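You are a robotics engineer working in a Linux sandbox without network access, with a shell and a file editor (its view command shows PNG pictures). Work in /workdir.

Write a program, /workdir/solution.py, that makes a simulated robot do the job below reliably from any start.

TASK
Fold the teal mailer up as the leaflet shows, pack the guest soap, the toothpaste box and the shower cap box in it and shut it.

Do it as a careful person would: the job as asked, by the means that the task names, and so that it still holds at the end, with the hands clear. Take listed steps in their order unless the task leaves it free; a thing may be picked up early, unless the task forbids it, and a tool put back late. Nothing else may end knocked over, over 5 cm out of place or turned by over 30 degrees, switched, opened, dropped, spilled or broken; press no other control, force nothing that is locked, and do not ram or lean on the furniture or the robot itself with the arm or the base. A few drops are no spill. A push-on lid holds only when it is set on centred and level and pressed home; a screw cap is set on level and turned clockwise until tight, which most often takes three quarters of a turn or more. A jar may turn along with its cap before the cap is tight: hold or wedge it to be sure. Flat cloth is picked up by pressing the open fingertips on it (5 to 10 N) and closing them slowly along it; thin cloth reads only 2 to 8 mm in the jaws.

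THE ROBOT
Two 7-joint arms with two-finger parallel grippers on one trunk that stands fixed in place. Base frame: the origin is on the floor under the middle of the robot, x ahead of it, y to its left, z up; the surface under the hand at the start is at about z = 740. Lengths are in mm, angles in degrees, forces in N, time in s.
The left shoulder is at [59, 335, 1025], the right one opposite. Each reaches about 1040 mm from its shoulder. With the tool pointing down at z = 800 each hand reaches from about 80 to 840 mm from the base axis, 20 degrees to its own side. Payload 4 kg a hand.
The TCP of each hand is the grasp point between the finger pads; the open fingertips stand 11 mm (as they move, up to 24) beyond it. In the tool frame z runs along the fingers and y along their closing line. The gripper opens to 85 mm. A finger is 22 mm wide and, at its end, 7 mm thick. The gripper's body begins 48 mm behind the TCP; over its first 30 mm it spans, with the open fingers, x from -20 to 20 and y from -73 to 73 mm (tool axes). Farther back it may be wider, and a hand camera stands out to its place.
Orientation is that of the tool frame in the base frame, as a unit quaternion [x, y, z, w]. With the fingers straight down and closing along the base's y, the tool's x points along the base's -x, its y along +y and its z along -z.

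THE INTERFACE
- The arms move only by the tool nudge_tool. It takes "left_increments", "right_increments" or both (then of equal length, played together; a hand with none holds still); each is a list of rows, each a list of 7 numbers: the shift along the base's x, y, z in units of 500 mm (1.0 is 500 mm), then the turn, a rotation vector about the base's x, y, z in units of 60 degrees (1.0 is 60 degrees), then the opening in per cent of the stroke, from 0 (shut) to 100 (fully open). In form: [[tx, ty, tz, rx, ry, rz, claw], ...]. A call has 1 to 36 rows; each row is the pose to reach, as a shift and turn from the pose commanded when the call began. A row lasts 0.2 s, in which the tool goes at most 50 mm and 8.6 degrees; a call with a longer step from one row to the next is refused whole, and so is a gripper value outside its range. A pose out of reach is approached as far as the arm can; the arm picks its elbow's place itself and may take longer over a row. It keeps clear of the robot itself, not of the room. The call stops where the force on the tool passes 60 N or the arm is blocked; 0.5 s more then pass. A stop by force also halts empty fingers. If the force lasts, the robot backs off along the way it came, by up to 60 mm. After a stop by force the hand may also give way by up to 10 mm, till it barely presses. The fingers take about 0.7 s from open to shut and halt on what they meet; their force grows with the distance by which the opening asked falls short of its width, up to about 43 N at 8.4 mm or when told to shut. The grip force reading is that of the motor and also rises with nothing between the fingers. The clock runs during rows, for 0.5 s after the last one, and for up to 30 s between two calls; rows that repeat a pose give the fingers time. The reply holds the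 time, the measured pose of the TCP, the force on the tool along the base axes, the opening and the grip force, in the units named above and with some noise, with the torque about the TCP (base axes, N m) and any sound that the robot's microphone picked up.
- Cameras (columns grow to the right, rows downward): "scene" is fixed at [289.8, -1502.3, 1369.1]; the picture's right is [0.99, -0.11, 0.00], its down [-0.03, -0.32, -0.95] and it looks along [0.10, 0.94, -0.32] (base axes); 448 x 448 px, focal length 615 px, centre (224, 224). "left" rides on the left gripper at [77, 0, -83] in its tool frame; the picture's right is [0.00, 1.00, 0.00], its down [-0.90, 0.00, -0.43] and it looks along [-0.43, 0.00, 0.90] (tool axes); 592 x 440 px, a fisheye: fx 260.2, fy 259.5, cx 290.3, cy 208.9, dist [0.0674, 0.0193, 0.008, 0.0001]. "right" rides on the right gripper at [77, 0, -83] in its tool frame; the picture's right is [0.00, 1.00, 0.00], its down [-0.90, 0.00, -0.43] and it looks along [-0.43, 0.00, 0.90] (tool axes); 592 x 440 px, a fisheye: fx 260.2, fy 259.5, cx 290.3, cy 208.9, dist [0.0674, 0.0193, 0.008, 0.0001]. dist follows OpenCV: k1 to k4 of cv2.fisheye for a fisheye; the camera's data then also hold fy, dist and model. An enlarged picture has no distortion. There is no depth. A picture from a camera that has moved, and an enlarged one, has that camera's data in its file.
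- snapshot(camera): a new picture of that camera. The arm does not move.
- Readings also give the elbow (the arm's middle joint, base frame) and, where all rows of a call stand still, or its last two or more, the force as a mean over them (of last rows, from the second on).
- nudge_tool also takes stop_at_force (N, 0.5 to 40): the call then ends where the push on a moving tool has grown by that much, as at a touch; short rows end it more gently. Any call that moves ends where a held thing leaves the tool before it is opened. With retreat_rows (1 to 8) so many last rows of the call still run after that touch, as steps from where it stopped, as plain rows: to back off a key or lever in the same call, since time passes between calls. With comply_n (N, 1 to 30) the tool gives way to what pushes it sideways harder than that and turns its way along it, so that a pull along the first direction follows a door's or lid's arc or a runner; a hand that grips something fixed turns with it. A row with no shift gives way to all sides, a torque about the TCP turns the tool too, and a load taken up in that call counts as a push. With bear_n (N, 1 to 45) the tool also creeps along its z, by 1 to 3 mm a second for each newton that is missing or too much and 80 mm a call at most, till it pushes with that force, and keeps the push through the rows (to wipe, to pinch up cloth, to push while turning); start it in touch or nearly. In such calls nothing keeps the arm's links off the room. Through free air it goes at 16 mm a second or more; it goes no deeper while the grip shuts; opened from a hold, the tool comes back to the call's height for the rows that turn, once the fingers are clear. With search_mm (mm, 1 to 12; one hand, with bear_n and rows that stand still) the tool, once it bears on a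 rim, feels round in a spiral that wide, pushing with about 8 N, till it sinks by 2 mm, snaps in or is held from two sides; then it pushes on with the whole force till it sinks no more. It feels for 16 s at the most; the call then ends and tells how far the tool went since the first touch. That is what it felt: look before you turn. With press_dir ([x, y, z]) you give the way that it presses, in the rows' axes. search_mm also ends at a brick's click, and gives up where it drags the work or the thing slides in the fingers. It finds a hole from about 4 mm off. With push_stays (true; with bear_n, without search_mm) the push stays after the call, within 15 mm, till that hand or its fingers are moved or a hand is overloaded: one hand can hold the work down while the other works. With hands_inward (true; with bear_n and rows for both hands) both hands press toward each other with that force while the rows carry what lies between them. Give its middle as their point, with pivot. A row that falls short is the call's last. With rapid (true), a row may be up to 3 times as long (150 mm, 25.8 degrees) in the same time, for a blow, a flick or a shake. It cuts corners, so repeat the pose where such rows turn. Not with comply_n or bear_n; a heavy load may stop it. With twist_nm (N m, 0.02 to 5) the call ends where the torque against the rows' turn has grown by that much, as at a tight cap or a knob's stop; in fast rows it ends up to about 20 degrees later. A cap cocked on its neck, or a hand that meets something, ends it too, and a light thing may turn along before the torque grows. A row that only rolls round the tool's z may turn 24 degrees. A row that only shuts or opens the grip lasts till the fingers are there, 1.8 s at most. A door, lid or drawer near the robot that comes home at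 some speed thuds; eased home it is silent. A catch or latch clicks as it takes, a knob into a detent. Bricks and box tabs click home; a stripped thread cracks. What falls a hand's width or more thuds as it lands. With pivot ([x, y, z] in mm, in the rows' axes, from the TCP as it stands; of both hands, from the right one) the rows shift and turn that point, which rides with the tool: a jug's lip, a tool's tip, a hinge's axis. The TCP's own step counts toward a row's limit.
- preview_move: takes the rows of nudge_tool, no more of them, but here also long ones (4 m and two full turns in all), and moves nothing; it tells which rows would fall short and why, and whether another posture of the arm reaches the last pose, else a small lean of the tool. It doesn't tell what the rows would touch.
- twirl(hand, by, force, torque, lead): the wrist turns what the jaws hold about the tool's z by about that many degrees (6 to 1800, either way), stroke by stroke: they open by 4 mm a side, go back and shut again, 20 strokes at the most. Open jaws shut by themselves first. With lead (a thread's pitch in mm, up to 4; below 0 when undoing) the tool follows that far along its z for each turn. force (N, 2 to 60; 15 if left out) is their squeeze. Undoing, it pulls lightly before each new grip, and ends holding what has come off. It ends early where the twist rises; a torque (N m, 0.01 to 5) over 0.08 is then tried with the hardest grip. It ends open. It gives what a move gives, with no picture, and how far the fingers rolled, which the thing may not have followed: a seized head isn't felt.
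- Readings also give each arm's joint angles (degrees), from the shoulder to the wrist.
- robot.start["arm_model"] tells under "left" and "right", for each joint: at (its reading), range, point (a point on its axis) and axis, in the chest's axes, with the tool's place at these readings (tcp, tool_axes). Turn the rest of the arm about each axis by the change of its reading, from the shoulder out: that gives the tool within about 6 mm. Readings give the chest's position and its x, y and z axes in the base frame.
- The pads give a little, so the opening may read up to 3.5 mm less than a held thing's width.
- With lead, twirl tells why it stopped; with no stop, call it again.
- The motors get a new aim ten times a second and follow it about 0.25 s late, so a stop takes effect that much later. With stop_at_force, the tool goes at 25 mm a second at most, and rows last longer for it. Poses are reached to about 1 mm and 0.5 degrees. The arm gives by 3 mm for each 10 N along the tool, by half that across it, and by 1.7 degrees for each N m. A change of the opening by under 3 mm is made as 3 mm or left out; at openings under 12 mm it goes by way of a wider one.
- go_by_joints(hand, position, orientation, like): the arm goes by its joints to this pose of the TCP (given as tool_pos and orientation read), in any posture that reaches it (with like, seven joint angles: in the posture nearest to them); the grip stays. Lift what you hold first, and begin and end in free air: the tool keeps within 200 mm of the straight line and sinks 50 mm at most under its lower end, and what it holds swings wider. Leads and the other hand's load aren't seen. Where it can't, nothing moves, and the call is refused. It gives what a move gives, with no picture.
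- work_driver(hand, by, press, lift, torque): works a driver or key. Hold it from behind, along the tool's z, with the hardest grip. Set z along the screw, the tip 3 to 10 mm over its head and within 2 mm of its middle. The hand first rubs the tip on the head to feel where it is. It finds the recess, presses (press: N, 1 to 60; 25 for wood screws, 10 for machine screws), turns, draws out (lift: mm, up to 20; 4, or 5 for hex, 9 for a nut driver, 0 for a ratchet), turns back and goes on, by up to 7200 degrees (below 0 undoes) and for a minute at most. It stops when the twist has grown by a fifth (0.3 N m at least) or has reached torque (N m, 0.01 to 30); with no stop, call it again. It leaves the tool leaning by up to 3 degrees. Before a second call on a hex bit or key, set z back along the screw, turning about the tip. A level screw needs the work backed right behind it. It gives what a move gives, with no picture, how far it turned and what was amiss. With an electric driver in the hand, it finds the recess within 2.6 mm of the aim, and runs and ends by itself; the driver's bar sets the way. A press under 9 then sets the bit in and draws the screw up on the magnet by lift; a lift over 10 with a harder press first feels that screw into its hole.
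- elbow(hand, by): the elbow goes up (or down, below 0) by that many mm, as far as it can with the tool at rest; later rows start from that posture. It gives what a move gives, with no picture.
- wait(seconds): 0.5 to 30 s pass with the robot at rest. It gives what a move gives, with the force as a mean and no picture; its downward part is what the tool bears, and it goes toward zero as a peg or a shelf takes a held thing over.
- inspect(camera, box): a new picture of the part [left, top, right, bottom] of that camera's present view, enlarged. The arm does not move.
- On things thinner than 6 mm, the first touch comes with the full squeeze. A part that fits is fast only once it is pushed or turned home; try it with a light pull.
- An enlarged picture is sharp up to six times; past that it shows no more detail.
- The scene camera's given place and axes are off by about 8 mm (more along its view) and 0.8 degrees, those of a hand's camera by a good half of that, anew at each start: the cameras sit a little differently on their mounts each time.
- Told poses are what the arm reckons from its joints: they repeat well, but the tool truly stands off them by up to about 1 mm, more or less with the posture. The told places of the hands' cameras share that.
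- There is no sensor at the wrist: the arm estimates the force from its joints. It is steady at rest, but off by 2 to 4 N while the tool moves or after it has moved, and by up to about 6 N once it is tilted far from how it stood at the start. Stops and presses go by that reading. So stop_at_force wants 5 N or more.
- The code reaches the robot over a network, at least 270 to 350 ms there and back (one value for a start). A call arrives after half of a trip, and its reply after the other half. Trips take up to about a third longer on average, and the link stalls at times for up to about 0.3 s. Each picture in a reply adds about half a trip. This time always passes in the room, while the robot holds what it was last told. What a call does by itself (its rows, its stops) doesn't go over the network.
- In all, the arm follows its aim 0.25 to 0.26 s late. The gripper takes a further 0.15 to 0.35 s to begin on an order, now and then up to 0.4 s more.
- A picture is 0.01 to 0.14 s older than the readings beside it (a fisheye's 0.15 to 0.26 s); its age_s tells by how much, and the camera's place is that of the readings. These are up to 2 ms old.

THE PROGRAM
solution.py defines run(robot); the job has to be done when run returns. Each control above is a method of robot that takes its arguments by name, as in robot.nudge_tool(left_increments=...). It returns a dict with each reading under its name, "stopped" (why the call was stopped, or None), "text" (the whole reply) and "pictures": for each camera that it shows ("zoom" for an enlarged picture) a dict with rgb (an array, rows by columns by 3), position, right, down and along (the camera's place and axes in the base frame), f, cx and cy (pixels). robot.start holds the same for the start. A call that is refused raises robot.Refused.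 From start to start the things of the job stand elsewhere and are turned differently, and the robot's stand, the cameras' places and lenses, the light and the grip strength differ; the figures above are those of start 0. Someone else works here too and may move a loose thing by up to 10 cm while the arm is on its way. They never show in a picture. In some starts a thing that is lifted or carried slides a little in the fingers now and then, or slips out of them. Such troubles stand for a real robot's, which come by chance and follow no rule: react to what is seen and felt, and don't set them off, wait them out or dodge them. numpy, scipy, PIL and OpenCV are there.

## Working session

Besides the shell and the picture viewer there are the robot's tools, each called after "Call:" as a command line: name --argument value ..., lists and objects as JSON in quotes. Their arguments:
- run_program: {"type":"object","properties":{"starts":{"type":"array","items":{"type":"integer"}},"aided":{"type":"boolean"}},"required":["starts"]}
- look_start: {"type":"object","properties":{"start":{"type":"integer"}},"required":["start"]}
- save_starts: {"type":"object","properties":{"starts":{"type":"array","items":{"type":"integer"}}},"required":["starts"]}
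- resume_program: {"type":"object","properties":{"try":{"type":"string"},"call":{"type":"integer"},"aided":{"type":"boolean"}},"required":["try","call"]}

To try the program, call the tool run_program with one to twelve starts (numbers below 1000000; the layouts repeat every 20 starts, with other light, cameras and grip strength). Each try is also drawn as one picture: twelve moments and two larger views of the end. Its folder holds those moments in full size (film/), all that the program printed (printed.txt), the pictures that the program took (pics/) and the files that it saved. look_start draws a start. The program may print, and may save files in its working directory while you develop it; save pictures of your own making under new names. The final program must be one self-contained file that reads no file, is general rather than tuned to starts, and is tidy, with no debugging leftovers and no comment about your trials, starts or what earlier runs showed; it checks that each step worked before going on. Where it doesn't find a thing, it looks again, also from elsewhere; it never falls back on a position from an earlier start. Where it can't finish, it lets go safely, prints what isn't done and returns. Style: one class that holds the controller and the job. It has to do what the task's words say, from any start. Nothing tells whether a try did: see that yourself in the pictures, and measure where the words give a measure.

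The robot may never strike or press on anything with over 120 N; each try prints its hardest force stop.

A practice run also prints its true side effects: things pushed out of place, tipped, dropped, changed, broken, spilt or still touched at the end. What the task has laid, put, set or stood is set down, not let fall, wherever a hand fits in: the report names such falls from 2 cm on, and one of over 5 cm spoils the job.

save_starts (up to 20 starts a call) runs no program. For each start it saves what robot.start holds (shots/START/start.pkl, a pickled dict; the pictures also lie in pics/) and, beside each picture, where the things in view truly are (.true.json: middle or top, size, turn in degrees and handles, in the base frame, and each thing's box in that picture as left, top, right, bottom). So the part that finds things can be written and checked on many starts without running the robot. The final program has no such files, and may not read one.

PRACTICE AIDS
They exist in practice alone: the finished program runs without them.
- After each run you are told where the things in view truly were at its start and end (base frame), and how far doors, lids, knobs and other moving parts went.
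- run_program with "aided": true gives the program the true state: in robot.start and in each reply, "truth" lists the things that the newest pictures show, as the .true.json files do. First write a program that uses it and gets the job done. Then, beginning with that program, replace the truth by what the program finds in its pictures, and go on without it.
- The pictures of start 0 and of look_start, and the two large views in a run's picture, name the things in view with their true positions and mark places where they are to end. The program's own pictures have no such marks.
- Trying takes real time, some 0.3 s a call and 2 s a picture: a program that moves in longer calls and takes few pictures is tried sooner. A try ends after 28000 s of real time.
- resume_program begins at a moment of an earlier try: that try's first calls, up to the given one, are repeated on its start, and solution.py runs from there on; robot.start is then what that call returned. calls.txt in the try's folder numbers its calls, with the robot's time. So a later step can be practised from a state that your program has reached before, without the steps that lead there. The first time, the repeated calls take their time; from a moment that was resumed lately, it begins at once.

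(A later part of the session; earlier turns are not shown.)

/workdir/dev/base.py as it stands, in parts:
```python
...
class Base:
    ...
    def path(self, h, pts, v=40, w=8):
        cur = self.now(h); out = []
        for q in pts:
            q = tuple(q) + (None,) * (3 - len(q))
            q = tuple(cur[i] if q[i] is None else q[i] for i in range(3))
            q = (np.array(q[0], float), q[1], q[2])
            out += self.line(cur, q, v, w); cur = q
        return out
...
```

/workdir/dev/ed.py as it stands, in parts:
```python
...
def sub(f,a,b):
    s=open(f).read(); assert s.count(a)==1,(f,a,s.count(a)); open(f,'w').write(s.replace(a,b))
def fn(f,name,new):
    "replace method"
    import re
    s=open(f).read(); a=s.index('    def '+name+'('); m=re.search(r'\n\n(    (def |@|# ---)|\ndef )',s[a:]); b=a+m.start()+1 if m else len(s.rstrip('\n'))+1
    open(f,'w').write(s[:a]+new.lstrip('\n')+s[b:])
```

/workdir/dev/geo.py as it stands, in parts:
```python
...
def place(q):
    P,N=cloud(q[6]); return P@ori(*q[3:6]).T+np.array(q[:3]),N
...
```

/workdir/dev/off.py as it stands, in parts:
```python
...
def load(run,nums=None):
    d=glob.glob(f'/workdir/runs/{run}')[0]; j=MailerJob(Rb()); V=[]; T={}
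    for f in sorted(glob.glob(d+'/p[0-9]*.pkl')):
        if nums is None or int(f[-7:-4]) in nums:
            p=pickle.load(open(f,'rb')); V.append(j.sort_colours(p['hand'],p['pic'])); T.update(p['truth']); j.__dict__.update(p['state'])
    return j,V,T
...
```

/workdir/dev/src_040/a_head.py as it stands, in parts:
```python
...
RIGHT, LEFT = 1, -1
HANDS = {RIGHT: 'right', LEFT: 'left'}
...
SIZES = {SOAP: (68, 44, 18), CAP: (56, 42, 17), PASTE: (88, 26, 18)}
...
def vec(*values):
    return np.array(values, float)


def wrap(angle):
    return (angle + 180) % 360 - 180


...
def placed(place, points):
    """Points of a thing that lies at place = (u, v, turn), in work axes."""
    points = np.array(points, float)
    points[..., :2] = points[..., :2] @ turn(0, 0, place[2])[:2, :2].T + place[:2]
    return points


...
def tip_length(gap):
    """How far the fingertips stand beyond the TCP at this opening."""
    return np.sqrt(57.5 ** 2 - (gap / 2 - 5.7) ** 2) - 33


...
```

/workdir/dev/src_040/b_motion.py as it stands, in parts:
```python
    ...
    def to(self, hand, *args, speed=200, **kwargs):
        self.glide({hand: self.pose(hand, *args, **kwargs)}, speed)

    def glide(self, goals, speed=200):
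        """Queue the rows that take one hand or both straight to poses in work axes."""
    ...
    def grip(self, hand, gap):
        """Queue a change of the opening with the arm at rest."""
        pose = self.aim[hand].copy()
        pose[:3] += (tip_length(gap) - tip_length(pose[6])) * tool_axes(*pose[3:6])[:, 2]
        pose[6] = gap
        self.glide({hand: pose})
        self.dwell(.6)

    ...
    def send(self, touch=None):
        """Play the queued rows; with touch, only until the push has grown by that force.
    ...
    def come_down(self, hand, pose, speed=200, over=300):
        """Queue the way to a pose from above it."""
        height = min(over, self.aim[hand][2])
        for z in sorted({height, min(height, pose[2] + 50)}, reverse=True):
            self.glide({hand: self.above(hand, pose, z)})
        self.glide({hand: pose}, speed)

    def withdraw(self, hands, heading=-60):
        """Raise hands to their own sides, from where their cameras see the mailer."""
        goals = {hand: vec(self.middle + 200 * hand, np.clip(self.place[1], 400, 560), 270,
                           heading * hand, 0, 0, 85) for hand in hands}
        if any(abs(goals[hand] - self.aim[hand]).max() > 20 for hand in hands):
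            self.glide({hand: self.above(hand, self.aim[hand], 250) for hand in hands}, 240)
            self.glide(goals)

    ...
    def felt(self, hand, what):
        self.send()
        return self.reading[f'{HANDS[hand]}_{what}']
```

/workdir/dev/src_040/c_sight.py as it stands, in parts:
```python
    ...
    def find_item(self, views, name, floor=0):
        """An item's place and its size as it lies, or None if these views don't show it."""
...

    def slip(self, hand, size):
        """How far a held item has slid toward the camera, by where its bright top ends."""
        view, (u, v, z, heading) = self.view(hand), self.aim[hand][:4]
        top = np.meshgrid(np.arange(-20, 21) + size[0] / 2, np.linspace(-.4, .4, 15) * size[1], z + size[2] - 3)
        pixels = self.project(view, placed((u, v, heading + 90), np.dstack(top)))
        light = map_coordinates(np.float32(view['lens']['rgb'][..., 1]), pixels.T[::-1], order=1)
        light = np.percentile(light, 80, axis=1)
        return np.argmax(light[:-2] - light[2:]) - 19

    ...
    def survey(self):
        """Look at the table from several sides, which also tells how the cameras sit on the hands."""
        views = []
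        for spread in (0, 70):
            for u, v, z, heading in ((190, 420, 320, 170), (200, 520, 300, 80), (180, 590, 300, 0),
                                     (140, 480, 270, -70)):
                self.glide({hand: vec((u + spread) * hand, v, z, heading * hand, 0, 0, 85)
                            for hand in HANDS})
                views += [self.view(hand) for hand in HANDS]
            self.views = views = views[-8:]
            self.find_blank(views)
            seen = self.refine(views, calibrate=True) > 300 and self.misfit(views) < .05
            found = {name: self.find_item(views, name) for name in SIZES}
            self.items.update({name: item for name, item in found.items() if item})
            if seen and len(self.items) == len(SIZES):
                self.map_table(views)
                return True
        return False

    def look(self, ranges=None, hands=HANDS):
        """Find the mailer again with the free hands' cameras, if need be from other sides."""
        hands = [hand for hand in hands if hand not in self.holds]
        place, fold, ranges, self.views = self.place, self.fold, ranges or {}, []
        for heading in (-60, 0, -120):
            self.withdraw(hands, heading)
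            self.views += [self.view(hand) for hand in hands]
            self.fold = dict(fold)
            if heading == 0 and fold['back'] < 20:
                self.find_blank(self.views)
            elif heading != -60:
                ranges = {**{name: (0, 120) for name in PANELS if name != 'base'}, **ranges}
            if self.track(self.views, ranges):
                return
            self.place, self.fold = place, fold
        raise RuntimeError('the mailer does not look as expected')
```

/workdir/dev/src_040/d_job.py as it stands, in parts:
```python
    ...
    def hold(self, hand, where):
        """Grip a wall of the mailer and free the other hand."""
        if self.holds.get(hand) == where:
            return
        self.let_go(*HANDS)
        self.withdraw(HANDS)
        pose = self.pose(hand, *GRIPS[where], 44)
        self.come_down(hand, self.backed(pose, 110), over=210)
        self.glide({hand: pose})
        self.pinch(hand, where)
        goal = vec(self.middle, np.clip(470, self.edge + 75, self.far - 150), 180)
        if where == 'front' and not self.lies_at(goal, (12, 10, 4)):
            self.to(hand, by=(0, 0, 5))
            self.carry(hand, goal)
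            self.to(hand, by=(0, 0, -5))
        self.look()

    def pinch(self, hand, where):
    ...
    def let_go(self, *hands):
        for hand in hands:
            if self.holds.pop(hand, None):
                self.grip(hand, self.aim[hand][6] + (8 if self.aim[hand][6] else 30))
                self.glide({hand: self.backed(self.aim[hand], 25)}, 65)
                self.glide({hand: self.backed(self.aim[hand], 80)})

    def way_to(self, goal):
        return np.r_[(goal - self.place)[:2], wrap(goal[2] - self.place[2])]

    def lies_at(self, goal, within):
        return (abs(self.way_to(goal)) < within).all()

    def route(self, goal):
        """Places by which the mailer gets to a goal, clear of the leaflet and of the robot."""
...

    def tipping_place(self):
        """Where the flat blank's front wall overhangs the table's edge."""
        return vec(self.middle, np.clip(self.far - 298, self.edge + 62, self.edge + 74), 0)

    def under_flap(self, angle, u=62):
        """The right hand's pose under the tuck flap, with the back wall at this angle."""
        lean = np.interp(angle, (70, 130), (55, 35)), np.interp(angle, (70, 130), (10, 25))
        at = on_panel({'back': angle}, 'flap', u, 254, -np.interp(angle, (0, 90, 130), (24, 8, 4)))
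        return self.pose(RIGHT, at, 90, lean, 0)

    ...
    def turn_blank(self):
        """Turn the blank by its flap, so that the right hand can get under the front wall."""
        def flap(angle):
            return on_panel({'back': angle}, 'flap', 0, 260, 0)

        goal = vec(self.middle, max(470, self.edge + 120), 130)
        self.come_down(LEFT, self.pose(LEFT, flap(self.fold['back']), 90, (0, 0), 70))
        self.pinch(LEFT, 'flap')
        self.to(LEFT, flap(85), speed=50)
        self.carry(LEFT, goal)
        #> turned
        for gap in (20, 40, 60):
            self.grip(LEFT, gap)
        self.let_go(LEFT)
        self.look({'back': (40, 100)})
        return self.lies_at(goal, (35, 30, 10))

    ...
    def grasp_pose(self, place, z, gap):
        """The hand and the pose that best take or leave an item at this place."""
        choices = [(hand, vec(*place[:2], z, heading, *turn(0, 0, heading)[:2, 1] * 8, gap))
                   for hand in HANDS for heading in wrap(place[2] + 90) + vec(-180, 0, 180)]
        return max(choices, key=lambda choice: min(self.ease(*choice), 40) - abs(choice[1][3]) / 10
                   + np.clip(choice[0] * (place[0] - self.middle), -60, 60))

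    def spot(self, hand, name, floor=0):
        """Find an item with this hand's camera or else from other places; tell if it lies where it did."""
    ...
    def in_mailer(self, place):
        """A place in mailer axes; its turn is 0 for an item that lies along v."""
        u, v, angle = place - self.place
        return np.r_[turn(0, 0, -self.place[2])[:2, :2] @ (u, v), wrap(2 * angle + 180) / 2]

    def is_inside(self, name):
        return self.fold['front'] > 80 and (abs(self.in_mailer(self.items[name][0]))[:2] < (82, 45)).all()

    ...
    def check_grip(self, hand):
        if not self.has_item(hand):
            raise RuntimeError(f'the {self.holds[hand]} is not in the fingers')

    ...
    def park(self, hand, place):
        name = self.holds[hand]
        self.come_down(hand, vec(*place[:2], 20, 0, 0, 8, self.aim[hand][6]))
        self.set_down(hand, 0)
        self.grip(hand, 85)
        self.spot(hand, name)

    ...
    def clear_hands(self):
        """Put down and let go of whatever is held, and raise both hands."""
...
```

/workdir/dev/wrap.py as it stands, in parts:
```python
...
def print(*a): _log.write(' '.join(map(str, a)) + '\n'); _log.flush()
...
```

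```bash
cd /workdir && sed -n 330,620p src/d_job.py
```

```text
        if second:
            self.hold(-hand, 'side')
        elif self.holds.get(-hand) != 'flap':
            self.hold_lid_upright(-hand)
        self.clicks = 0
        self.roll_side(hand)
        flat = self.squeeze_side(hand)
        if flat:
            self.press_top(hand)
        self.to(hand, (150, -30, 130))
        self.send()
        locked = flat and self.clicks > 0
        self.fold.update(zip((('outer', side), ('top', side), ('inner', side)), [90 if locked else 45] * 3))
        if locked:
            self.fold.update(dict.fromkeys((('front_ear', side), ('back_ear', side), 'front', 'back'), 90))
            self.let_go(-hand)
            if second:
                self.press_top(-hand)
        self.look({('outer', side): (30, 90)})
        return locked and self.fold['outer', side] > 80

    # ---------------------------------------------------------------- packing

    def grasp_pose(self, place, z, gap):
        """The hand and the pose that best take or leave an item at this place."""
        choices = [(hand, vec(*place[:2], z, heading, *turn(0, 0, heading)[:2, 1] * 8, gap))
                   for hand in HANDS for heading in wrap(place[2] + 90) + vec(-180, 0, 180)]
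        return max(choices, key=lambda choice: min(self.ease(*choice), 40) - abs(choice[1][3]) / 10
                   + np.clip(choice[0] * (place[0] - self.middle), -60, 60))

    def spot(self, hand, name, floor=0):
        """Find an item with this hand's camera or else from other places; tell if it lies where it did."""
        found = self.find_item([self.view(hand)], name, floor)
        shift = found[0] - self.items[name][0] if found else np.full(3, 45)
        for u, v, heading in (200, 480, 70), (150, 480, -60), (330, 420, 150), (330, 560, 0):
            if not found:
                self.withdraw(HANDS)
                self.glide({side: vec(self.middle + u * side, v, 290, heading * side, 0, 0, 85) for side in HANDS})
                found = self.find_item([self.view(side) for side in HANDS], name)
        if not found:
            raise RuntimeError(f'the {name} is nowhere to be seen')
        self.items[name] = found
        return max(*abs(shift[:2]), abs(wrap(2 * shift[2]))) < 8

    def in_mailer(self, place):
        """A place in mailer axes; its turn is 0 for an item that lies along v."""
        u, v, angle = place - self.place
        return np.r_[turn(0, 0, -self.place[2])[:2, :2] @ (u, v), wrap(2 * angle + 180) / 2]

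    def is_inside(self, name):
        return self.fold['front'] > 80 and (abs(self.in_mailer(self.items[name][0]))[:2] < (82, 45)).all()

    def peer_in(self, hand, name):
        self.to(hand, z=250)
        self.to(hand, (0, 10, 250), 180, (0, 0), 85)
        return self.spot(hand, name, FLOOR)

    def sight(self, name):
        """Hover over an item until two looks agree on its place; return the hand."""
        for height in (140, 70, 70, 70, 70):
            hand, pose = self.grasp_pose(self.items[name][0], height, 85)
            self.withdraw([-hand])
            if self.is_inside(name):
                still = self.peer_in(hand, name)
            else:
                self.come_down(hand, pose)
                still = self.spot(hand, name)
            if still and height < 100:
                return hand
        raise RuntimeError(f'the {name} does not lie still')

    def pick(self, name):
        """Take an item with a light grip; return the hand."""
        hand = self.sight(name)
        (place, (_, width, _)), pose = self.items[name], self.aim[hand].copy()
        pose[3] += wrap(2 * (place[2] + 90 - pose[3])) / 2
        pose[[0, 1, 2, 6]] = *place[:2], 3 + tip_length(width) - tip_length(width + 24), width + 24
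        if self.is_inside(name):
            u, v, _ = self.in_mailer(place) * (self.side(hand), 1, 1)
            tilt = np.clip(np.clip(u, -22, 22) - u, -24, 24)
            pose[[0, 1, 2, 4, 5, 6]] = self.pose(hand, (u, np.clip(v, -20, 3), 9 + abs(tilt) * width / 100),
                                                 lean=(tilt, -8), gap=width + 10)[[0, 1, 2, 4, 5, 6]]
        self.come_down(hand, pose, 100)
        self.holds[hand] = name
        self.grip(hand, width - 4)
        self.to(hand, z=90 if self.is_inside(name) else 25, speed=60)
        #> picked
        self.check_grip(hand)
        return hand

    def has_item(self, hand):
        return self.felt(hand, 'grip_force') > 3 and self.felt(hand, 'width') > self.aim[hand][6] + 1

    def check_grip(self, hand):
        if not self.has_item(hand):
            raise RuntimeError(f'the {self.holds[hand]} is not in the fingers')

    def set_down(self, hand, floor):
        """Lower the held item until it touches, and let it go."""
        for _ in range(3):
            self.check_grip(hand)
            self.to(hand, z=floor + 2.5, speed=25)
            self.send(touch=7)
            #> set
            if self.aim[hand][2] < floor + 7:
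                break
        if self.aim[hand][2] > floor + 18:
            raise RuntimeError(f'the {self.holds[hand]} meets something on its way down')
        self.let_go(hand)

    def park(self, hand, place):
        name = self.holds[hand]
        self.come_down(hand, vec(*place[:2], 20, 0, 0, 8, self.aim[hand][6]))
        self.set_down(hand, 0)
        self.grip(hand, 85)
        self.spot(hand, name)

    def clear_space(self):
        """Move items aside that lie where the blank and the hands will pass."""
        def ground(*names):
            return self.footprint([face for name in names for face in self.item_faces(*self.items[name])])

        faces = [face for place in self.route(self.tipping_place()) for face in self.mailer_faces(place, {})]
        room = np.minimum(distance_to(self.footprint(faces)) * CELL - 30, abs(GRID[..., 0] - self.middle) - 325)
        for name in SIZES:
            if room[ground(name) > 0].min() < 0:
                spare = np.minimum.reduce([room - 35, distance_to(~self.free) * CELL - 50,
                                           distance_to(ground(*SIZES.keys() - {name})) * CELL - 75])
                hand = self.pick(name)
                cost = np.linalg.norm(GRID - (self.middle + 380 * hand, 560), axis=2) - 20 * np.minimum(spare, 0)
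                self.to(hand, z=35)
                self.park(hand, GRID.reshape(-1, 2)[cost.argmin()])
        before = self.place
        self.look()
        self.items = {name: self.find_item(self.views, name) or item for name, item in self.items.items()}
        return self.lies_at(before, (15, 15, 5)) and room[ground(*SIZES) > 0].min() > -25

    def pack(self, name):
        """Lay an item on the mailer's floor. By a side wall it goes in edge first, to clear the knuckles."""
        if self.is_inside(name) and abs(self.in_mailer(self.items[name][0])[2]) > 30:
            return True
        hand = self.pick(name)
        size, (u, tilt) = self.items[name][1], vec(*SLOTS[name]) * self.side(hand)
        self.to(hand, z=max(35, self.aim[hand][2]))
        self.to(hand, (200, -25, self.aim[hand][2]), 180, (0, -8))
        self.look()
        self.check_grip(hand)
        v = min(1 + self.slip(hand, size), 7)
        self.to(hand, z=90)
        self.to(hand, (u - tilt / 2, -5, 90))
        self.to(hand, (u, v, 90), lean=(tilt, -8))
        self.set_down(hand, FLOOR + size[1] / 2 * np.sin(np.radians(abs(tilt))))
        self.peer_in(hand, name)
        self.look()
        return self.is_inside(name)

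    # ---------------------------------------------------------------- shutting

    def fold_flap(self):
        self.hold(LEFT, 'lid')
        self.come_down(RIGHT, self.pose(RIGHT, (10, 75, 216), 180, (15, 5), 0))
        for v, z, lean in ((48, 216, 4), (28, 207, 2), (14, 190, -4), (10, 174, -12), (12, 157, -19),
                           (16, 148, -25), (21, 142, -27)):
            self.to(RIGHT, (10, v, z), lean=(15, lean), speed=100)
        self.dwell(4)
        #> flap
        self.to(RIGHT, (10, 0, 175), speed=100)
        self.to(RIGHT, (10, -25, 215), lean=(15, -10))
        self.fold['flap'] = 77
        self.look({'flap': (0, 110)})
        return self.fold['flap'] > 60

    def fold_wing(self, hand, where):
        """Sweep this side's wing round with one finger and pinch it flat on the lid."""
        self.hold(-hand, where)
        wing = 'wing', self.side(hand)
        self.come_down(hand, self.pose(hand, (190, 98, 150), -90, (58, 0), 40))
        for u, v, gap in ((128, 78, 40), (128, 55, 40), (124, 34, 60), (108, 18, 70), (93, 14, 70),
                          (76, 16, 70), (60, 26, 50), (52, 39, 18), (52, 45, 11)):
            self.to(hand, (u, v, 112), gap=gap, pad=FRONT, speed=60)
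        self.dwell(5)
        #> wing
        for at, gap in (((60, 26, 112), 50), ((76, 5, 112), 70), ((80, -12, 112), 80), ((160, -12, 160), 80)):
            self.to(hand, at, gap=gap, pad=FRONT, speed=60)
        self.fold[wing] = 97
        self.look({wing: (0, 120), 'lid': (0, 30)})
        return self.fold[wing] > 85

    def shut_lid(self):
        """Clamp the flap against the wings, swing it in behind the front wall and push the lid home."""
        def straddle(angle, more):
            fold = {'back': 90, 'lid': angle, 'flap': 113}
            rear = on_panel(fold, 'lid', 0, 185.4, -HALF_CARD)
            span = rear - on_panel(fold, 'flap', 0, 265.4, -HALF_CARD)
            lean = -np.degrees(np.arctan2(span[2], span[1]))
            return self.pose(RIGHT, rear - span / 2, -90, (0, lean), np.linalg.norm(span) + more)

        def push(angle, lean):
            at = on_panel({'back': 90, 'lid': angle}, 'lid', 0, 185.4, -HALF_CARD)
            self.to(RIGHT, at, lean=(0, lean), gap=58, pad=BACK, speed=60)

        self.let_go(*HANDS)
        self.look({'lid': (0, 70), 'flap': (50, 110)})
        start = self.fold['lid']
        self.come_down(RIGHT, straddle(start, 10) + (0, 0, 30, 0, 0, 0, 0))
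        self.glide({RIGHT: straddle(start, 10)}, 50)
        self.glide({RIGHT: straddle(start, -4)})
        self.dwell(1)
        #> clamp
        for angle in np.linspace(start, 64, 9)[1:]:
            self.glide({RIGHT: straddle(angle, -4)}, 50)
        self.dwell(.4)
        #> swung
        push(65, -34)
        self.dwell(1)
        #> opened
        for angle, lean in (68, -15), (75, -5), (85, 0), (90, 0), (93, 0), (96, 0):
            push(angle, lean)
        self.dwell(2)
        #> home
        self.to(RIGHT, by=(0, 0, 60), speed=60)
        self.dwell(2)
        self.fold.update(lid=90, flap=90)
        self.look({'lid': (0, 90)})
        return self.fold['lid'] > 84

    # ---------------------------------------------------------------- the whole job

    def clear_hands(self):
        """Put down and let go of whatever is held, and raise both hands."""
        self.rows, self.aim = [], self.sent
        for hand in HANDS:
            if self.holds.get(hand) in SIZES and self.has_item(hand):
                self.to(hand, z=90)
                self.park(hand, self.items[self.holds[hand]][0])
        self.let_go(*HANDS)
        self.withdraw(HANDS)
        for hand in HANDS:
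            self.untwist(hand)

    def attempt(self, what, step, *args):
        """Repeat a step until its check passes, four times at most."""
        upset = False
        for _ in range(4):
            try:
                if upset and self.free is not None:
                    self.clear_hands()
                    self.look()
                upset = False
                if step(*args):
                    return True
                print(f'Not yet done: {what}.')
            except (RuntimeError, self.robot.Refused) as trouble:
                print(f'Trouble while trying to {what}: {trouble}')
                upset = True
        return False

    def run(self):
        steps = [('find the mailer and the items', self.survey),
                 ('make room for folding', self.clear_space),
                 ('lift the lid off the table', self.lift_lid),
                 ('raise the back wall', self.raise_back),
                 ('turn the blank round', self.turn_blank),
                 ('raise the front wall', self.raise_front),
                 ('fold the first ears in', self.fold_ears, RIGHT),
                 ('fold the other ears in', self.fold_ears, LEFT),
                 ('raise the first side wall', self.raise_side, LEFT),
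                 ('raise the other side wall', self.raise_side, RIGHT),
                 ('lock the first side wall', self.lock_side, LEFT),
                 ('lock the other side wall', self.lock_side, RIGHT),
                 *((f'pack the {name}', self.pack, name) for name in SLOTS),
                 ('fold the tuck flap', self.fold_flap),
                 ('fold the first lid wing', self.fold_wing, RIGHT, 'lid'),
                 ('fold the other lid wing', self.fold_wing, LEFT, 'corner'),
                 ('shut the lid', self.shut_lid)]
        while steps and self.attempt(*steps[0]):
            del steps[0]
        try:
            self.clear_hands()
        except (RuntimeError, self.robot.Refused) as trouble:
            print(f'The hands are not clear: {trouble}')
        print('Not done: ' + ', '.join(step[0] for step in steps) if steps else 'The mailer is packed and shut.')


def run(robot):
    MailerJob(robot).run()
```

```bash
cd /workdir && sed -n '140,185p' runs/041_start7/calls.txt | cut -c1-230; grep -n -i "trouble\|Not yet" runs/041_start7/printed.txt | cut -c1-250; ls runs/041_start7/pics | tail -40 | tr '\n' ' '; cat dev/wrap.py | head -120
```

```text
140 451.8 s snapshot
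141 455.4 s nudge_tool
142 455.8 s snapshot
143 457.6 s nudge_tool
144 458.0 s snapshot
145 462.2 s nudge_tool
146 464.2 s nudge_tool
147 464.5 s snapshot
148 465.1 s snapshot
149 467.2 s nudge_tool
150 472.4 s nudge_tool
151 472.7 s snapshot
152 473.2 s snapshot
153 476.6 s nudge_tool
154 476.9 s snapshot
155 479.9 s nudge_tool
156 480.2 s snapshot
157 488.6 s nudge_tool
158 490.2 s nudge_tool
159 490.6 s snapshot
160 491.2 s snapshot
161 494.2 s nudge_tool
162 498.7 s nudge_tool
163 502.7 s nudge_tool
164 503.1 s snapshot
165 505.9 s nudge_tool
166 506.2 s snapshot
167 506.6 s snapshot
168 510.4 s nudge_tool
169 510.7 s snapshot
170 512.5 s nudge_tool
171 512.9 s snapshot
172 516.8 s nudge_tool
173 521.8 s nudge_tool
174 522.1 s snapshot
175 522.6 s snapshot
176 524.7 s nudge_tool
177 525.0 s snapshot
178 525.5 s snapshot
179 531.0 s nudge_tool
180 532.1 s nudge_tool
181 532.4 s snapshot
182 532.9 s snapshot
183 539.4 s nudge_tool
180_right.json 180_right.png 183_left.json 183_left.png 184_right.json 184_right.png 188_right.json 188_right.png 189_left.json 189_left.png 191_right.json 191_right.png 193_right.json 193_right.png 196_left.json 196_left.png 197_right.json 197_right.png 202_right.json 202_right.png 204_right.json 204_right.png 205_left.json 205_left.png 207_right.json 207_right.png 209_right.json 209_right.png 213_right.json 213_right.png 214_left.json 214_left.png 216_right.json 216_right.png 217_left.json 217_left.png 220_right.json 220_right.png 221_left.json 221_left.png 
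import pickle, time, traceback, builtins
from PIL import Image
_log = open('log.txt', 'w')
def print(*a): _log.write(' '.join(map(str, a)) + '\n'); _log.flush()
def fmt(v, d=0): return '(' + ','.join('%.*f' % (d, x) for x in v) + ')'
TN = {'front wall': 'front', 'back wall': 'back', 'lid': 'lid', 'tuck flap': 'flap'}
for _s, _n in ((1, 'right'), (-1, 'left')):
    for _a, _b in (('front ear', 'front_ear'), ('back ear', 'back_ear'), ('outer wall', 'outer'), ('wall top', 'top'), ('inner wall', 'inner'), ('lid wing', 'wing')): TN[_n+' '+_a] = (_b, _s)
def short(k): return k if isinstance(k, str) else ''.join(w[0] for w in k[0].split('_')) + '+-'[k[1] < 0]
class Halt(BaseException): pass
class Spy:
    def __init__(s, r): s.r = r; s.start = r.start; s.Refused = r.Refused; s.n = CALL0; s.T = {}; s.t0 = time.time()
    def __getattr__(s, name):
        def call(**k):
            s.n += 1
            if s.n > CALL0+700 or time.time()-s.t0 > 3000: raise Halt('cap')
            o = getattr(s.r, name)(**k)
            if o.get('time', 0) > s.start['time']+TCAP: raise Halt('time cap')
            if name != 'snapshot': s.T = {}
            for t in o.get('truth') or []: s.T[t['name']] = t
            if name == 'nudge_tool':
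                for l in o['text'].split('\n'):
                    if l.strip() and not l.startswith(('left_', 'right_', 'time', 'chest', 'left joints', 'right joints', 'hardest', 'stops so')): print('   !%d' % s.n, l[:150])
                for h in ('left', 'right'):
                    if h+'_increments' not in k: continue
                    q = np.array(o[h+'_joint angles']); e = o[h+'_elbow']; f = np.linalg.norm(o[h+'_wrist_force'])
                    if e[2] < 1130 or abs(e[1]) > 540 or (abs(q) > vec(165, 120, 165, 142, 165, 114, 168)).any() or q[5] < 8: print('   ?%d' % s.n, h, 'elbow', fmt(e), 'q', fmt(q))
                    if f > 30: print('   ?%d' % s.n, h, 'force', fmt(o[h+'_wrist_force']))
            return o
        return call
KEEP = ('mounts', 'place', 'fold', 'items', 'edge', 'free', 'far', 'middle', 'holds', 'sent', 'aim', 'clicks')
class Dev(MailerJob):
    def state(self): return {k: getattr(self, k) for k in KEEP}
    def view(self, hand):
        v = super().view(hand); n = 'p%03d' % self.robot.n
        pickle.dump(dict(hand=hand, pic=dict(v['lens']), truth=self.robot.T, state={k: x for k, x in self.state().items() if k != 'free'}), open(n+'.pkl', 'wb')); return v
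    def true(self):
        T = self.robot.T; out = ''
        if 'teal mailer' in T:
            m = T['teal mailer']; d = self.place - vec(-m['centre'][1], m['centre'][0], m['yaw']+90); d[2] = wrap(d[2])
            out += ' err' + fmt(d, 1) + (' tilt%s' % m['tilt'] if m['tilt'] else '')
        for n, k in TN.items():
            t = T.get('teal mailer '+n)
            if t and not (abs(t['now']-self.fold[k]) < 4 and (min(abs(t['now']), abs(t['now']-90)) < 7 or abs(t['now']-41) < 4)) and not (k[0] == 'front_ear' and t['now'] < 0) and not (k == 'front' and abs(t['now']-90) < 2): out += ' %s=%.0f/%.0f' % (short(k), t['now'], self.fold[k])
        return out
    def say(self, tag):
        self.send(); o = self.reading
        print('  ', tag, '#%d' % self.robot.n, *['%s%s F%s w%.0f g%.0f' % (n[0].upper(), fmt(turn(0, 0, -self.place[2]) @ (self.measured(h, 0)[:3]-[*self.place[:2], 0])*[self.side(h), 1, 1]), fmt(o[n+'_wrist_force']), o[n+'_width'], o[n+'_grip_force']) for h, n in HANDS.items() if self.aim[h][2] < 245], self.true())
    def track(self, views, ranges):
        ok = super().track(views, ranges); print('  look #%d' % self.robot.n, '' if ok else 'FAILED', fmt(self.place), 'mis%.3f' % self.misfit(views), self.true()); return ok
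    def find_item(self, views, name, floor=0):
        f = super().find_item(views, name, floor); t = self.robot.T.get(name); out = 'None'
        if f:
            out = fmt(f[0]) + ('' if f[1] == SIZES[name] else ' ON SIDE')
            if t: d = f[0]-vec(-t['centre'][1], t['centre'][0], t['yaw']+90); d[2] = wrap(2*d[2])/2; out += ' err'+fmt(d, 1)+' z%.0f/%.0f' % (t['centre'][2]-749, floor) + (' tilt%s' % t['tilt'] if t.get('tilt') else '')
        print('  item #%d' % self.robot.n, name.split()[-2 if name != SOAP else -1], out); return f
    def survey(self):
        t = time.process_time(); ok = super().survey()
        print('  survey', ok, fmt(self.place), self.true(), 'mis%.3f' % self.misfit(self.views), 'edge', self.edge, 'far', self.far, 'mid', self.middle, 'cpu%.0f' % (time.process_time()-t)); return ok
    def attempt(self, what, *a, **k):
        self.k = getattr(self, 'k', -1) + 1
        if self.k < FIRST: return True
        if self.k > LAST: raise Halt('last')
        self.send(); pickle.dump((self.robot.n, self.state()), open('state%d.pkl' % self.k, 'wb'))
        print('STEP', self.k, what, '#%d t=%.0f real=%.0f' % (self.robot.n, self.reading['time'], time.time()-self.robot.t0)); return super().attempt(what, *a, **k)
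def run(robot):
    j = Dev(Spy(robot))
    if STATE:
        import zlib, base64
        j.views = [None]; j.__dict__.update(pickle.loads(zlib.decompress(base64.b64decode(STATE)))[1])
    try: j.run()
    except Halt as e: print('HALT', e)
    except Exception: print(traceback.format_exc())
    print('END #%d t=%.0f real=%.0f' % (j.robot.n, j.reading['time'], time.time()-j.robot.t0), time.strftime('%H:%M:%S'))
```

```bash
cd /workdir && cat dev/mk dev/sm dev/lg dev/ed.py dev/off.py
```

```text
#!/usr/bin/env python3
"""dev/mk final | dev/mk [last=N] [from=RUN:STEP] [say=1] [cap=S]; lines '#> tag' in src become self.say(tag) with say=1"""
import sys,glob,re,pickle,zlib,base64,os
os.chdir('/workdir'); o=dict(a.split('=') for a in sys.argv[1:] if '=' in a)
s=''.join(open(f).read() for f in sorted(glob.glob('src/*.py')))
clean=re.sub(r' *#> .*\n','',s); open('dev/main.py','w').write(clean)
if 'final' in sys.argv: open('solution.py','w').write(clean); sys.exit()
s=re.sub(r'#> (.*)\n',r"self.say('\1')\n",s) if o.get('say') else clean
st,first,n='',0,0
if 'from' in o:
    r,first=o['from'].split(':'); d=glob.glob(f'runs/{r}*')[0]; b=open(f'{d}/state{first}.pkl','rb').read(); n=pickle.loads(b)[0]; st=base64.b64encode(zlib.compress(b)).decode(); print('resume',d,'call',n)
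open('solution.py','w').write(s+f"\nSTATE={st!r}; FIRST={first}; LAST={o.get('last',99)}; CALL0={n}; TCAP={o.get('cap',1300)}\n"+open('dev/wrap.py').read())
#!/bin/sh
# dev/sm RUN: troubles of each start of a run
cd /workdir; for d in runs/$1_start*; do echo "== $d"; awk '/^STEP/{k=$2} /^(Trouble|Not|The|END|HALT|Traceback|[A-Za-z]*Error)|FAILED|out of reach|ON SIDE/{print k": "$0}' $d/log.txt | sed -E 's/hand out of reach, approached as far as the arm can: row [0-9]+//; s/\(1 is at the shoulder\)//; s/Trouble while trying to//; s/  +/ /g' | cut -c1-130 | head -${2:-8}; done
#!/bin/sh
# dev/lg START [first step] [last step] [n]: log of the newest run of that start
cd /workdir; d=$(ls -d runs/*_start$1 | tail -1); echo "== $d $(date +%H:%M)"
awk -v a=${2:-0} -v b=${3:-99} '/^STEP/{k=$2} k>=a&&k<=b' $d/log.txt | grep -v 'stopped in row.*left the tool' | sed -E 's/ mis0.00[0-9]//; s/  +/ /g; s/-0([,)])/0\1/g; /^ (look|item|survey)/!s/ err\([^)]*\)//' | head -${4:-60} | cut -c1-170
A,B,C,D,W=['/workdir/'+f for f in('src/a_head.py','src/b_motion.py','src/c_sight.py','src/d_job.py','dev/wrap.py')]
def sub(f,a,b):
    s=open(f).read(); assert s.count(a)==1,(f,a,s.count(a)); open(f,'w').write(s.replace(a,b))
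def fn(f,name,new):
    "replace method"
    import re
    s=open(f).read(); a=s.index('    def '+name+'('); m=re.search(r'\n\n(    (def |@|# ---)|\ndef )',s[a:]); b=a+m.start()+1 if m else len(s.rstrip('\n'))+1
    open(f,'w').write(s[:a]+new.lstrip('\n')+s[b:])
import sys,pickle,glob; sys.path.insert(0,'/workdir/dev')
from main import *
np.set_printoptions(precision=1,suppress=True,linewidth=200)
class Rb: start=pickle.load(open('/workdir/shots/0/start.pkl','rb'))
def load(run,nums=None):
    d=glob.glob(f'/workdir/runs/{run}')[0]; j=MailerJob(Rb()); V=[]; T={}
    for f in sorted(glob.glob(d+'/p[0-9]*.pkl')):
        if nums is None or int(f[-7:-4]) in nums:
            p=pickle.load(open(f,'rb')); V.append(j.sort_colours(p['hand'],p['pic'])); T.update(p['truth']); j.__dict__.update(p['state'])
    return j,V,T
def tr(T,k): return vec(-T[k]['centre'][1],T[k]['centre'][0],wrap(T[k]['yaw']+90))
def over(j,v):
    im=np.ascontiguousarray(np.uint8(v['lens']['rgb'])[...,::-1])
    for f in j.mailer_faces(j.place,j.fold): cv2.polylines(im,[np.int32(j.project(v,f)*16)],True,(0,0,255),1,shift=4)
    return im
def sheet(imgs,n=2,s=1,name='/workdir/pics/a.png'):
    imgs=list(imgs); imgs+=[imgs[0]*0]*(-len(imgs)%n)
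    cv2.imwrite(name,cv2.resize(np.vstack([np.hstack(imgs[i:i+n]) for i in range(0,len(imgs),n)]),None,fx=s,fy=s,interpolation=cv2.INTER_AREA))
```

```bash
cd /workdir && cat > /tmp/a.py <<'E'
import pickle,glob
for f in sorted(glob.glob('runs/041_start7/p1[4-8]*.pkl')):
    p=pickle.load(open(f,'rb')); t=p['truth'].get('toothpaste box'); m=p['truth'].get('teal mailer')
    print(f[-7:-4], t and (t['centre'],t['yaw'],t.get('tilt')), m and (m['centre'],m['yaw'],m.get('tilt')))
E
python3 /tmp/a.py; awk '/^STEP 13/,/^END/' runs/041_start7/log.txt | grep -n "left the tool" | cut -c1-220
```

```text
140 ([561.0, -409.0, 749.0], 180.0, 0) ([467.0, -30.0, 741.0], 90.0, 0)
142 ([561.0, -409.0, 749.0], 180.0, 0) ([467.0, -30.0, 741.0], 90.0, 0)
144 ([561.0, -409.0, 749.0], 180.0, 0) ([467.0, -30.0, 741.0], 90.0, 0)
147 ([496.0, -230.0, 781.0], -179.0, 0) ([467.0, -30.0, 741.0], 90.0, 0)
148 ([496.0, -230.0, 781.0], -179.0, 0) ([467.0, -30.0, 741.0], 90.0, 0)
151 ([489.0, -150.0, 749.0], -179.0, 0) ([467.0, -30.0, 741.0], 90.0, 0)
152 ([489.0, -150.0, 749.0], -179.0, 0) ([467.0, -30.0, 741.0], 90.0, 0)
154 ([489.0, -150.0, 749.0], -179.0, 0) ([467.0, -30.0, 741.0], 90.0, 0)
156 ([489.0, -150.0, 749.0], -179.0, 0) ([467.0, -30.0, 741.0], 90.0, 0)
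159 ([494.0, -236.0, 780.0], -180.0, 2) ([472.0, -123.0, 775.0], 90.0, 2)
160 ([494.0, -236.0, 780.0], -180.0, 2) ([472.0, -123.0, 775.0], 90.0, 2)
164 ([464.0, -146.0, 749.0], -174.0, 0) ([477.0, -17.0, 741.0], 70.0, 0)
166 ([464.0, -146.0, 749.0], -174.0, 0) ([477.0, -17.0, 741.0], 70.0, 0)
167 ([464.0, -146.0, 749.0], -174.0, 0) ([477.0, -17.0, 741.0], 70.0, 0)
169 ([464.0, -146.0, 749.0], -174.0, 0) ([477.0, -17.0, 741.0], 70.0, 0)
171 ([464.0, -146.0, 749.0], -174.0, 0) ([477.0, -17.0, 741.0], 70.0, 0)
174 ([464.0, -159.0, 749.0], 178.0, 0) ([576.0, -175.0, 1018.0], 68.0, 85)
175 ([464.0, -159.0, 749.0], 178.0, 0) ([558.0, -180.0, 1010.0], 36.0, 75)
177 ([464.0, -159.0, 749.0], 178.0, 0) ([493.0, -131.0, 1015.0], 125.0, 80)
178 ([464.0, -159.0, 749.0], 178.0, 0) ([481.0, -129.0, 1013.0], 105.0, 78)
181 ([464.0, -159.0, 749.0], 178.0, 0) ([560.0, -286.0, 1010.0], -17.0, 77)
182 ([464.0, -159.0, 749.0], 178.0, 0) ([561.0, -288.0, 1012.0], -13.0, 79)
6:   !149 stopped in row 7 (right hand): the held thing left the tool; the commanded pose is now the measured one
7:Trouble while trying to pack the toothpaste box: stopped in row 7 (right hand): the held thing left the tool; the commanded pose is now the measured one
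21:   !172 stopped in row 11 (right hand): the held thing left the tool; the commanded pose is now the measured one
22:Trouble while trying to pack the toothpaste box: stopped in row 11 (right hand): the held thing left the tool; the commanded pose is now the measured one
```

```bash
cd /workdir
cat > /tmp/e.py <<'E'
import sys; sys.path.insert(0,'/workdir/dev')
from ed import *
sub(D,'''        goal = vec(self.middle, np.clip(470, self.edge + 75, self.far - 150), 180)
        if where == 'front' and not self.lies_at(goal, (12, 10, 4)):
            self.to(hand, by=(0, 0, 5))
            self.carry(hand, goal)
            self.to(hand, by=(0, 0, -5))
        self.look()
''','''        if where == 'front' and not self.lies_at(self.packing_place(), (12, 10, 4)):
            self.carry(hand, self.packing_place(), 5)
        self.look()
''')
fn(D,'carry','''
    def carry(self, hand, goal, lift):
        """Take the mailer to a goal with the hand that grips it."""
        self.to(hand, by=(0, 0, lift))
        start, pose = self.place, self.aim[hand]
        for self.place in self.route(goal):
            spin = self.place[2] - start[2]
            point = placed((*self.place[:2], spin), pose[:3] - (*start[:2], 0))
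            self.glide({hand: np.r_[point, pose[3] + spin, placed((0, 0, spin), pose[4:6]), pose[6]]}, 80)
        self.to(hand, by=(0, 0, -lift))

    def move_tray(self, hand, goal):
        """Stand the folded mailer somewhere else."""
        if not self.lies_at(goal, (20, 25, 8)):
            self.hold(hand, 'side')
            self.carry(hand, goal, 5)
            self.let_go(hand)
            self.look()
''')
sub(D,"self.carry(LEFT, goal)","self.carry(LEFT, goal, 0)")
sub(D,'''    def tipping_place(self):
        """Where the flat blank's front wall overhangs the table's edge."""
        return vec(self.middle, np.clip(self.far - 298, self.edge + 62, self.edge + 74), 0)

''','')
sub(D,'''    def way_to(self, goal):''','''    def tipping_place(self):
        """Where the flat blank's front wall overhangs the table's edge."""
        return vec(self.middle, np.clip(self.far - 298, self.edge + 62, self.edge + 74), 0)

    def packing_place(self):
        """Where the mailer stands with its lid toward the robot."""
        return vec(self.middle, np.clip(470, self.edge + 75, self.far - 150), 180)

    def way_to(self, goal):''')
sub(D,'''    def peer_in(self''','''    def is_hemmed_in(self, name):
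        """Tell if an item lies so near to the folded mailer that no hand fits in between."""
        u, v, _ = self.in_mailer(self.items[name][0])
        near = abs(u) < np.interp(v, (-15, 15), (180, 225)) and abs(v) < 170
        return near and self.fold['front'] > 80 and not self.is_inside(name)

    def peer_in(self''')
fn(D,'sight','''
    def sight(self, name):
        """Hover over an item until two looks agree on its place; return the hand."""
        for height in (140, 70, 70, 70, 70):
            if self.is_hemmed_in(name):
                raise RuntimeError(f'the {name} lies too near to the mailer')
            hand, pose = self.grasp_pose(self.items[name][0], height, 85)
            self.withdraw([-hand])
            if self.is_inside(name):
                still = self.peer_in(hand, name)
            else:
                self.come_down(hand, pose)
                still = self.spot(hand, name)
            if still and height < 100:
                return hand
        raise RuntimeError(f'the {name} does not lie still')

    def reach_in(self, hand, place, width):
        """Feel down round an item that has fallen into the mailer; it may lie on another one."""
        u, v, _ = self.in_mailer(place) * (self.side(hand), 1, 1)
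        tilt = np.clip(np.clip(u, -22, 22) - u, -24, 24)
        pose = self.pose(hand, (u, np.clip(v, -20, 3), 55), lean=(tilt, -8), gap=width + 10)
        pose[3] += wrap(2 * (place[2] + 90 - pose[3])) / 2
        self.come_down(hand, pose, 100)
        self.send()
        self.to(hand, z=9 + abs(tilt) * width / 100, speed=25)
        self.send(touch=8)
        #> reached
''')
fn(D,'pick','''
    def pick(self, name):
        """Take an item with a light grip; return the hand."""
        hand = self.sight(name)
        (place, (_, width, _)), pose = self.items[name], self.aim[hand].copy()
        if self.is_inside(name):
            self.reach_in(hand, place, width)
        else:
            pose[3] += wrap(2 * (place[2] + 90 - pose[3])) / 2
            pose[[0, 1, 2, 6]] = *place[:2], 3 + tip_length(width) - tip_length(width + 24), width + 24
            self.come_down(hand, pose, 100)
        self.holds[hand] = name
        self.grip(hand, width - 4)
        if self.felt(hand, 'width') > width + 5:
            self.grip(hand, width + 10)
            self.let_go(hand)
            self.send()
            raise RuntimeError(f'the fingers closed on something wider than the {name}')
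        self.to(hand, z=90 if self.is_inside(name) else 25, speed=60)
        #> picked
        self.check_grip(hand)
        return hand
''')
sub(D,'''        self.items = {name: self.find_item(self.views, name) or item for name, item in self.items.items()}
''','''        self.find_items()
''')
sub(C,'''    def slip(self''','''    def find_items(self):
        found = {name: self.find_item(self.views, name) for name in SIZES}
        self.items.update({name: item for name, item in found.items() if item})

    def slip(self''')
sub(C,'''            found = {name: self.find_item(views, name) for name in SIZES}
            self.items.update({name: item for name, item in found.items() if item})
            if seen''','''            self.find_items()
            if seen''')
sub(C,'''def look(self, ranges=None, hands=HANDS):''','''def look(self, ranges=None):''')
sub(C,'''hands = [hand for hand in hands if hand not in self.holds]''','''hands = [hand for hand in HANDS if hand not in self.holds]''')
sub(D,"if self.aim[hand][2] > floor + 18:","if self.aim[hand][2] > floor + 32:")
sub(D,'''    def pack(self, name):
        """Lay an item on the mailer's floor. By a side wall it goes in edge first, to clear the knuckles."""
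        if self.is_inside(name) and abs(self.in_mailer(self.items[name][0])[2]) > 30:
            return True
''','''    def free_item(self, name):
        """Take the mailer aside and move an item out of the room that it needs."""
        offset = self.items[name][0][0] - self.place[0]
        side = RIGHT if offset > 0 else LEFT
        self.move_tray(-side, self.place + (offset - 240 * side, 0, 0))
        self.park(self.pick(name), self.packing_place() + (280 * side, 25, 0))

    def pack(self, name):
        """Lay an item on the mailer's floor. By a side wall it goes in edge first, to clear the knuckles.

        An item that has fallen in is laid anew, if the fingers can get round it.
        """
        if self.is_hemmed_in(name):
            self.free_item(name)
        u, _, askew = self.in_mailer(self.items[name][0])
        if not self.is_inside(name):
            self.move_tray(RIGHT if u > 0 else LEFT, self.packing_place())
        elif abs(askew) > 30 or abs(u) + self.items[name][1][1] / 2 > 81 or self.failures > 2:
            return True
''')
fn(D,'attempt','''
    def attempt(self, what, step, *args):
        """Repeat a step until its check passes, five times at most."""
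        upset = False
        for self.failures in range(5):
            try:
                if upset and self.free is not None:
                    self.clear_hands()
                    self.look()
                    self.find_items()
                upset = False
                if step(*args):
                    return True
                print(f'Not yet done: {what}.')
            except (RuntimeError, self.robot.Refused) as trouble:
                print(f'Trouble while trying to {what}: {trouble}')
                upset = True
        return False
''')
sub(A,"        self.clicks = 0\n","        self.clicks = self.failures = 0\n")
E
python3 /tmp/e.py && dev/mk say=1 from=041_start7:13 last=18
```

```text
resume runs/041_start7 call 140
```

Call:
resume_program --try "041_start7" --call 140 --aided true

```text
start 7: the program ran to its end; ended at 705 s after 96 calls; force stops 0; side effects: none; picture: runs/042_start7/film.png
truly, at the start (base frame, mm): teal mailer middle [504.0, 117.0, 741.0], turned -138.0 degrees; guest soap middle [411.0, 361.0, 749.0], turned 101.0 degrees; teal mailer inside top [506.0, 114.0, 743.0], turned -138.0 degrees; toothpaste box middle [472.0, -327.0, 749.0], turned -165.0 degrees; shower cap box middle [541.0, 372.0, 748.0], turned 41.0 degrees; teal mailer right lid wing middle [535.0, -84.0, 741.0], turned to 0.0 degrees (shut 90.0, open 0.0); teal mailer right back ear middle [471.0, -25.0, 741.0], turned to 0.0 degrees (shut 90.0, open 0.0); teal mailer lid middle [617.0, -10.0, 741.0], turned to -0.0 degrees (shut 90.0, open 0.0); teal mailer tuck flap middle [671.0, -71.0, 741.0], turned to -0.0 degrees (shut 90.0, open 0.0); teal mailer back wall middle [561.0, 53.0, 741.0], turned to -0.0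 degrees (shut 90.0, open 0.0); teal mailer right outer wall middle [407.0, 30.0, 741.0], turned to -0.0 degrees (shut 90.0, open 0.0); teal mailer right wall top middle [381.0, 7.0, 741.0], turned to 0.0 degrees (shut 90.0, open 0.0); teal mailer right inner wall middle [355.0, -16.0, 741.0], turned to 0.0 degrees (shut 90.0, open 0.0); teal mailer left front ear middle [536.0, 259.0, 741.0], turned to -0.0 degrees (shut 90.0, open 0.0); teal mailer left lid wing middle [700.0, 63.0, 741.0], turned to 0.0 degrees (shut 90.0, open 0.0); teal mailer left back ear middle [649.0, 133.0, 741.0], turned to 0.0 degrees (shut 90.0, open 0.0)
truly, at the end (base frame, mm): teal mailer right wall top middle [473.0, 67.0, 805.0], turned to 89.7 degrees (shut 90.0, open 0.0); teal mailer left wall top middle [471.0, -124.0, 804.0], turned to 91.9 degrees (shut 90.0, open 0.0); teal mailer right outer wall middle [473.0, 70.0, 773.0], turned to 89.6 degrees (shut 90.0, open 0.0); teal mailer right lid wing middle [471.0, 55.0, 779.0], turned to 99.9 degrees (shut 90.0, open 0.0); teal mailer left outer wall middle [471.0, -127.0, 773.0], turned to 89.6 degrees (shut 90.0, open 0.0); teal mailer right inner wall middle [473.0, 63.0, 774.0], turned to 89.7 degrees (shut 90.0, open 0.0); teal mailer left lid wing middle [470.0, -112.0, 779.0], turned to 98.7 degrees (shut 90.0, open 0.0); teal mailer left inner wall middle [471.0, -120.0, 773.0], turned to 87.4 degrees (shut 90.0, open 0.0); teal mailer lid middle [471.0, -28.0, 802.0], turned to 91.2 degrees (shut 90.0, open 0.0); teal mailer back wall middle [418.0, -28.0, 773.0], turned to 91.2 degrees (shut 90.0, open 0.0); teal mailer front wall middle [527.0, -29.0, 773.0], turned to 89.2 degrees (shut 90.0, open 0.0); mailer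 leaflet middle [858.0, 109.0, 873.0], turned -84.0 degrees
truly, parts that move: teal mailer right lid wing turns from 90 (shut) to 0 (open) degrees: 0 at the start, -0.1 to 169.7 on the way, 99.9 at the end; teal mailer right back ear turns from 90 (shut) to 0 (open) degrees: 0 at the start, -1.1 to 165 on the way, 89.5 at the end; teal mailer lid turns from 90 (shut) to 0 (open) degrees: -0 at the start, -0 to 91.3 on the way, 91.2 at the end; teal mailer tuck flap turns from 90 (shut) to 0 (open) degrees: -0 at the start, -0 to 132.4 on the way, 88.3 at the end; teal mailer back wall turns from 90 (shut) to 0 (open) degrees: -0 at the start, -0.6 to 91.2 on the way, 91.2 at the end; teal mailer right outer wall turns from 90 (shut) to 0 (open) degrees: -0 at the start, -0 to 90.4 on the way, 89.6 at the end; teal mailer right wall top turns from 90 (shut) to 0 (open) degrees: 0 at the start, 0 to 98.5 on the way, 89.7 at the end; teal mailer right inner wall turns from 90 (shut) to 0 (open) degrees: 0 at the start, 0 to 109.9 on the way, 89.7 at the end
```

```bash
cd /workdir && dev/lg 7 13 14
```

```text
== runs/042_start7 02:44
STEP 13 pack the toothpaste box #140 t=452 real=0
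 item #142 toothpaste (408,560,90) err(-1.0,-1.5,0.0) z0/0
 item #144 toothpaste (408,560,89) err(-1.0,-1.0,-0.8) z0/0
 picked #146 R(378,-89,26) F(1,-2,-2) w26 g12
 look #148 (33,466,180) mis0.010 err(3.3,-1.1,0.0)
 !150 heard: thud
 look #153 (31,468,180) mis0.016 err(0.9,0.6,0.5)
 item #153 soap (72,468,84) err(-7.0,-1.0,-8.0) z3/0
 item #153 cap None
 item #153 toothpaste (150,490,95) err(-2.2,-0.6,0.8) z0/0
 gripped #154 L(96,-10,41) F(0,1,1) w10 g31
 look #155 (30,466,181) mis0.022 err(-1.1,0.1,0.9)
 look #159 (-87,469,180) mis0.020 err(0.6,-0.2,0.0)
 item #161 toothpaste (152,489,94) err(0.0,-2.0,-0.2) z0/0
 item #163 toothpaste (152,489,94) err(0.0,-2.0,-0.2) z0/0
 picked #165 R(239,-19,26) F(0,-2,-2) w26 g12
 set #167 R(397,-26,3) F(-1,-1,5) w26 g12
 item #169 toothpaste (310,496,92) err(0.0,-1.0,1.5) z0/0
 gripped #170 L(95,-10,41) F(-1,0,2) w10 g30
 look #171 (-88,469,181) err(-0.6,-0.3,1.0)
 look #175 (32,471,179) mis0.015 err(0.7,0.5,0.6)
 item #177 toothpaste (309,495,90) err(-1.0,-2.0,0.0) z0/0
 item #179 toothpaste (310,492,90) err(0.0,-5.5,0.0) z0/0
 picked #181 R(277,-28,25) F(1,-2,-1) w26 g11
 look #183 (34,469,178) mis0.010 err(2.6,-0.8,0.1)
 set #186 R(-57,7,10) F(0,-2,1) w26 g12
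 item #188 toothpaste (-22,468,87) err(1.0,-1.0,0.0) z3/3
 look #191 (32,471,179) mis0.017 err(1.1,0.7,0.6)
STEP 14 pack the shower cap box #191 t=561 real=94
 item #193 cap (-373,539,130) err(-0.5,-2.5,-0.5) z-1/0
 item #195 cap (-372,539,133) err(-0.0,-2.0,1.8) z-1/0
 picked #197 L(405,-58,26) F(2,-1,-2) w42 g12
 look #199 (31,471,179) mis0.020 err(0.2,0.9,0.9)
 !202 stopped in row 17 (left hand): the force on the tool changed by as much as was asked; the commanded pose now lies on the row's line, as far along as t
 set #202 L(9,4,16) F(0,-1,-2) w42 g11
 !203 stopped in row 2 (left hand): the force on the tool changed by as much as was asked; the commanded pose now lies on the row's line, as far along as th
 set #203 L(9,4,15) F(1,0,-3) w42 g11
 !204 stopped in row 2 (left hand): the force on the tool changed by as much as was asked; the commanded pose now lies on the row's line, as far along as th
 set #204 L(9,4,9) F(1,1,-3) w41 g11
 item #206 cap (22,468,90) err(0.0,-1.0,2.0) z2/3
 look #209 (32,470,179) mis0.019 err(1.0,0.3,0.6)
```

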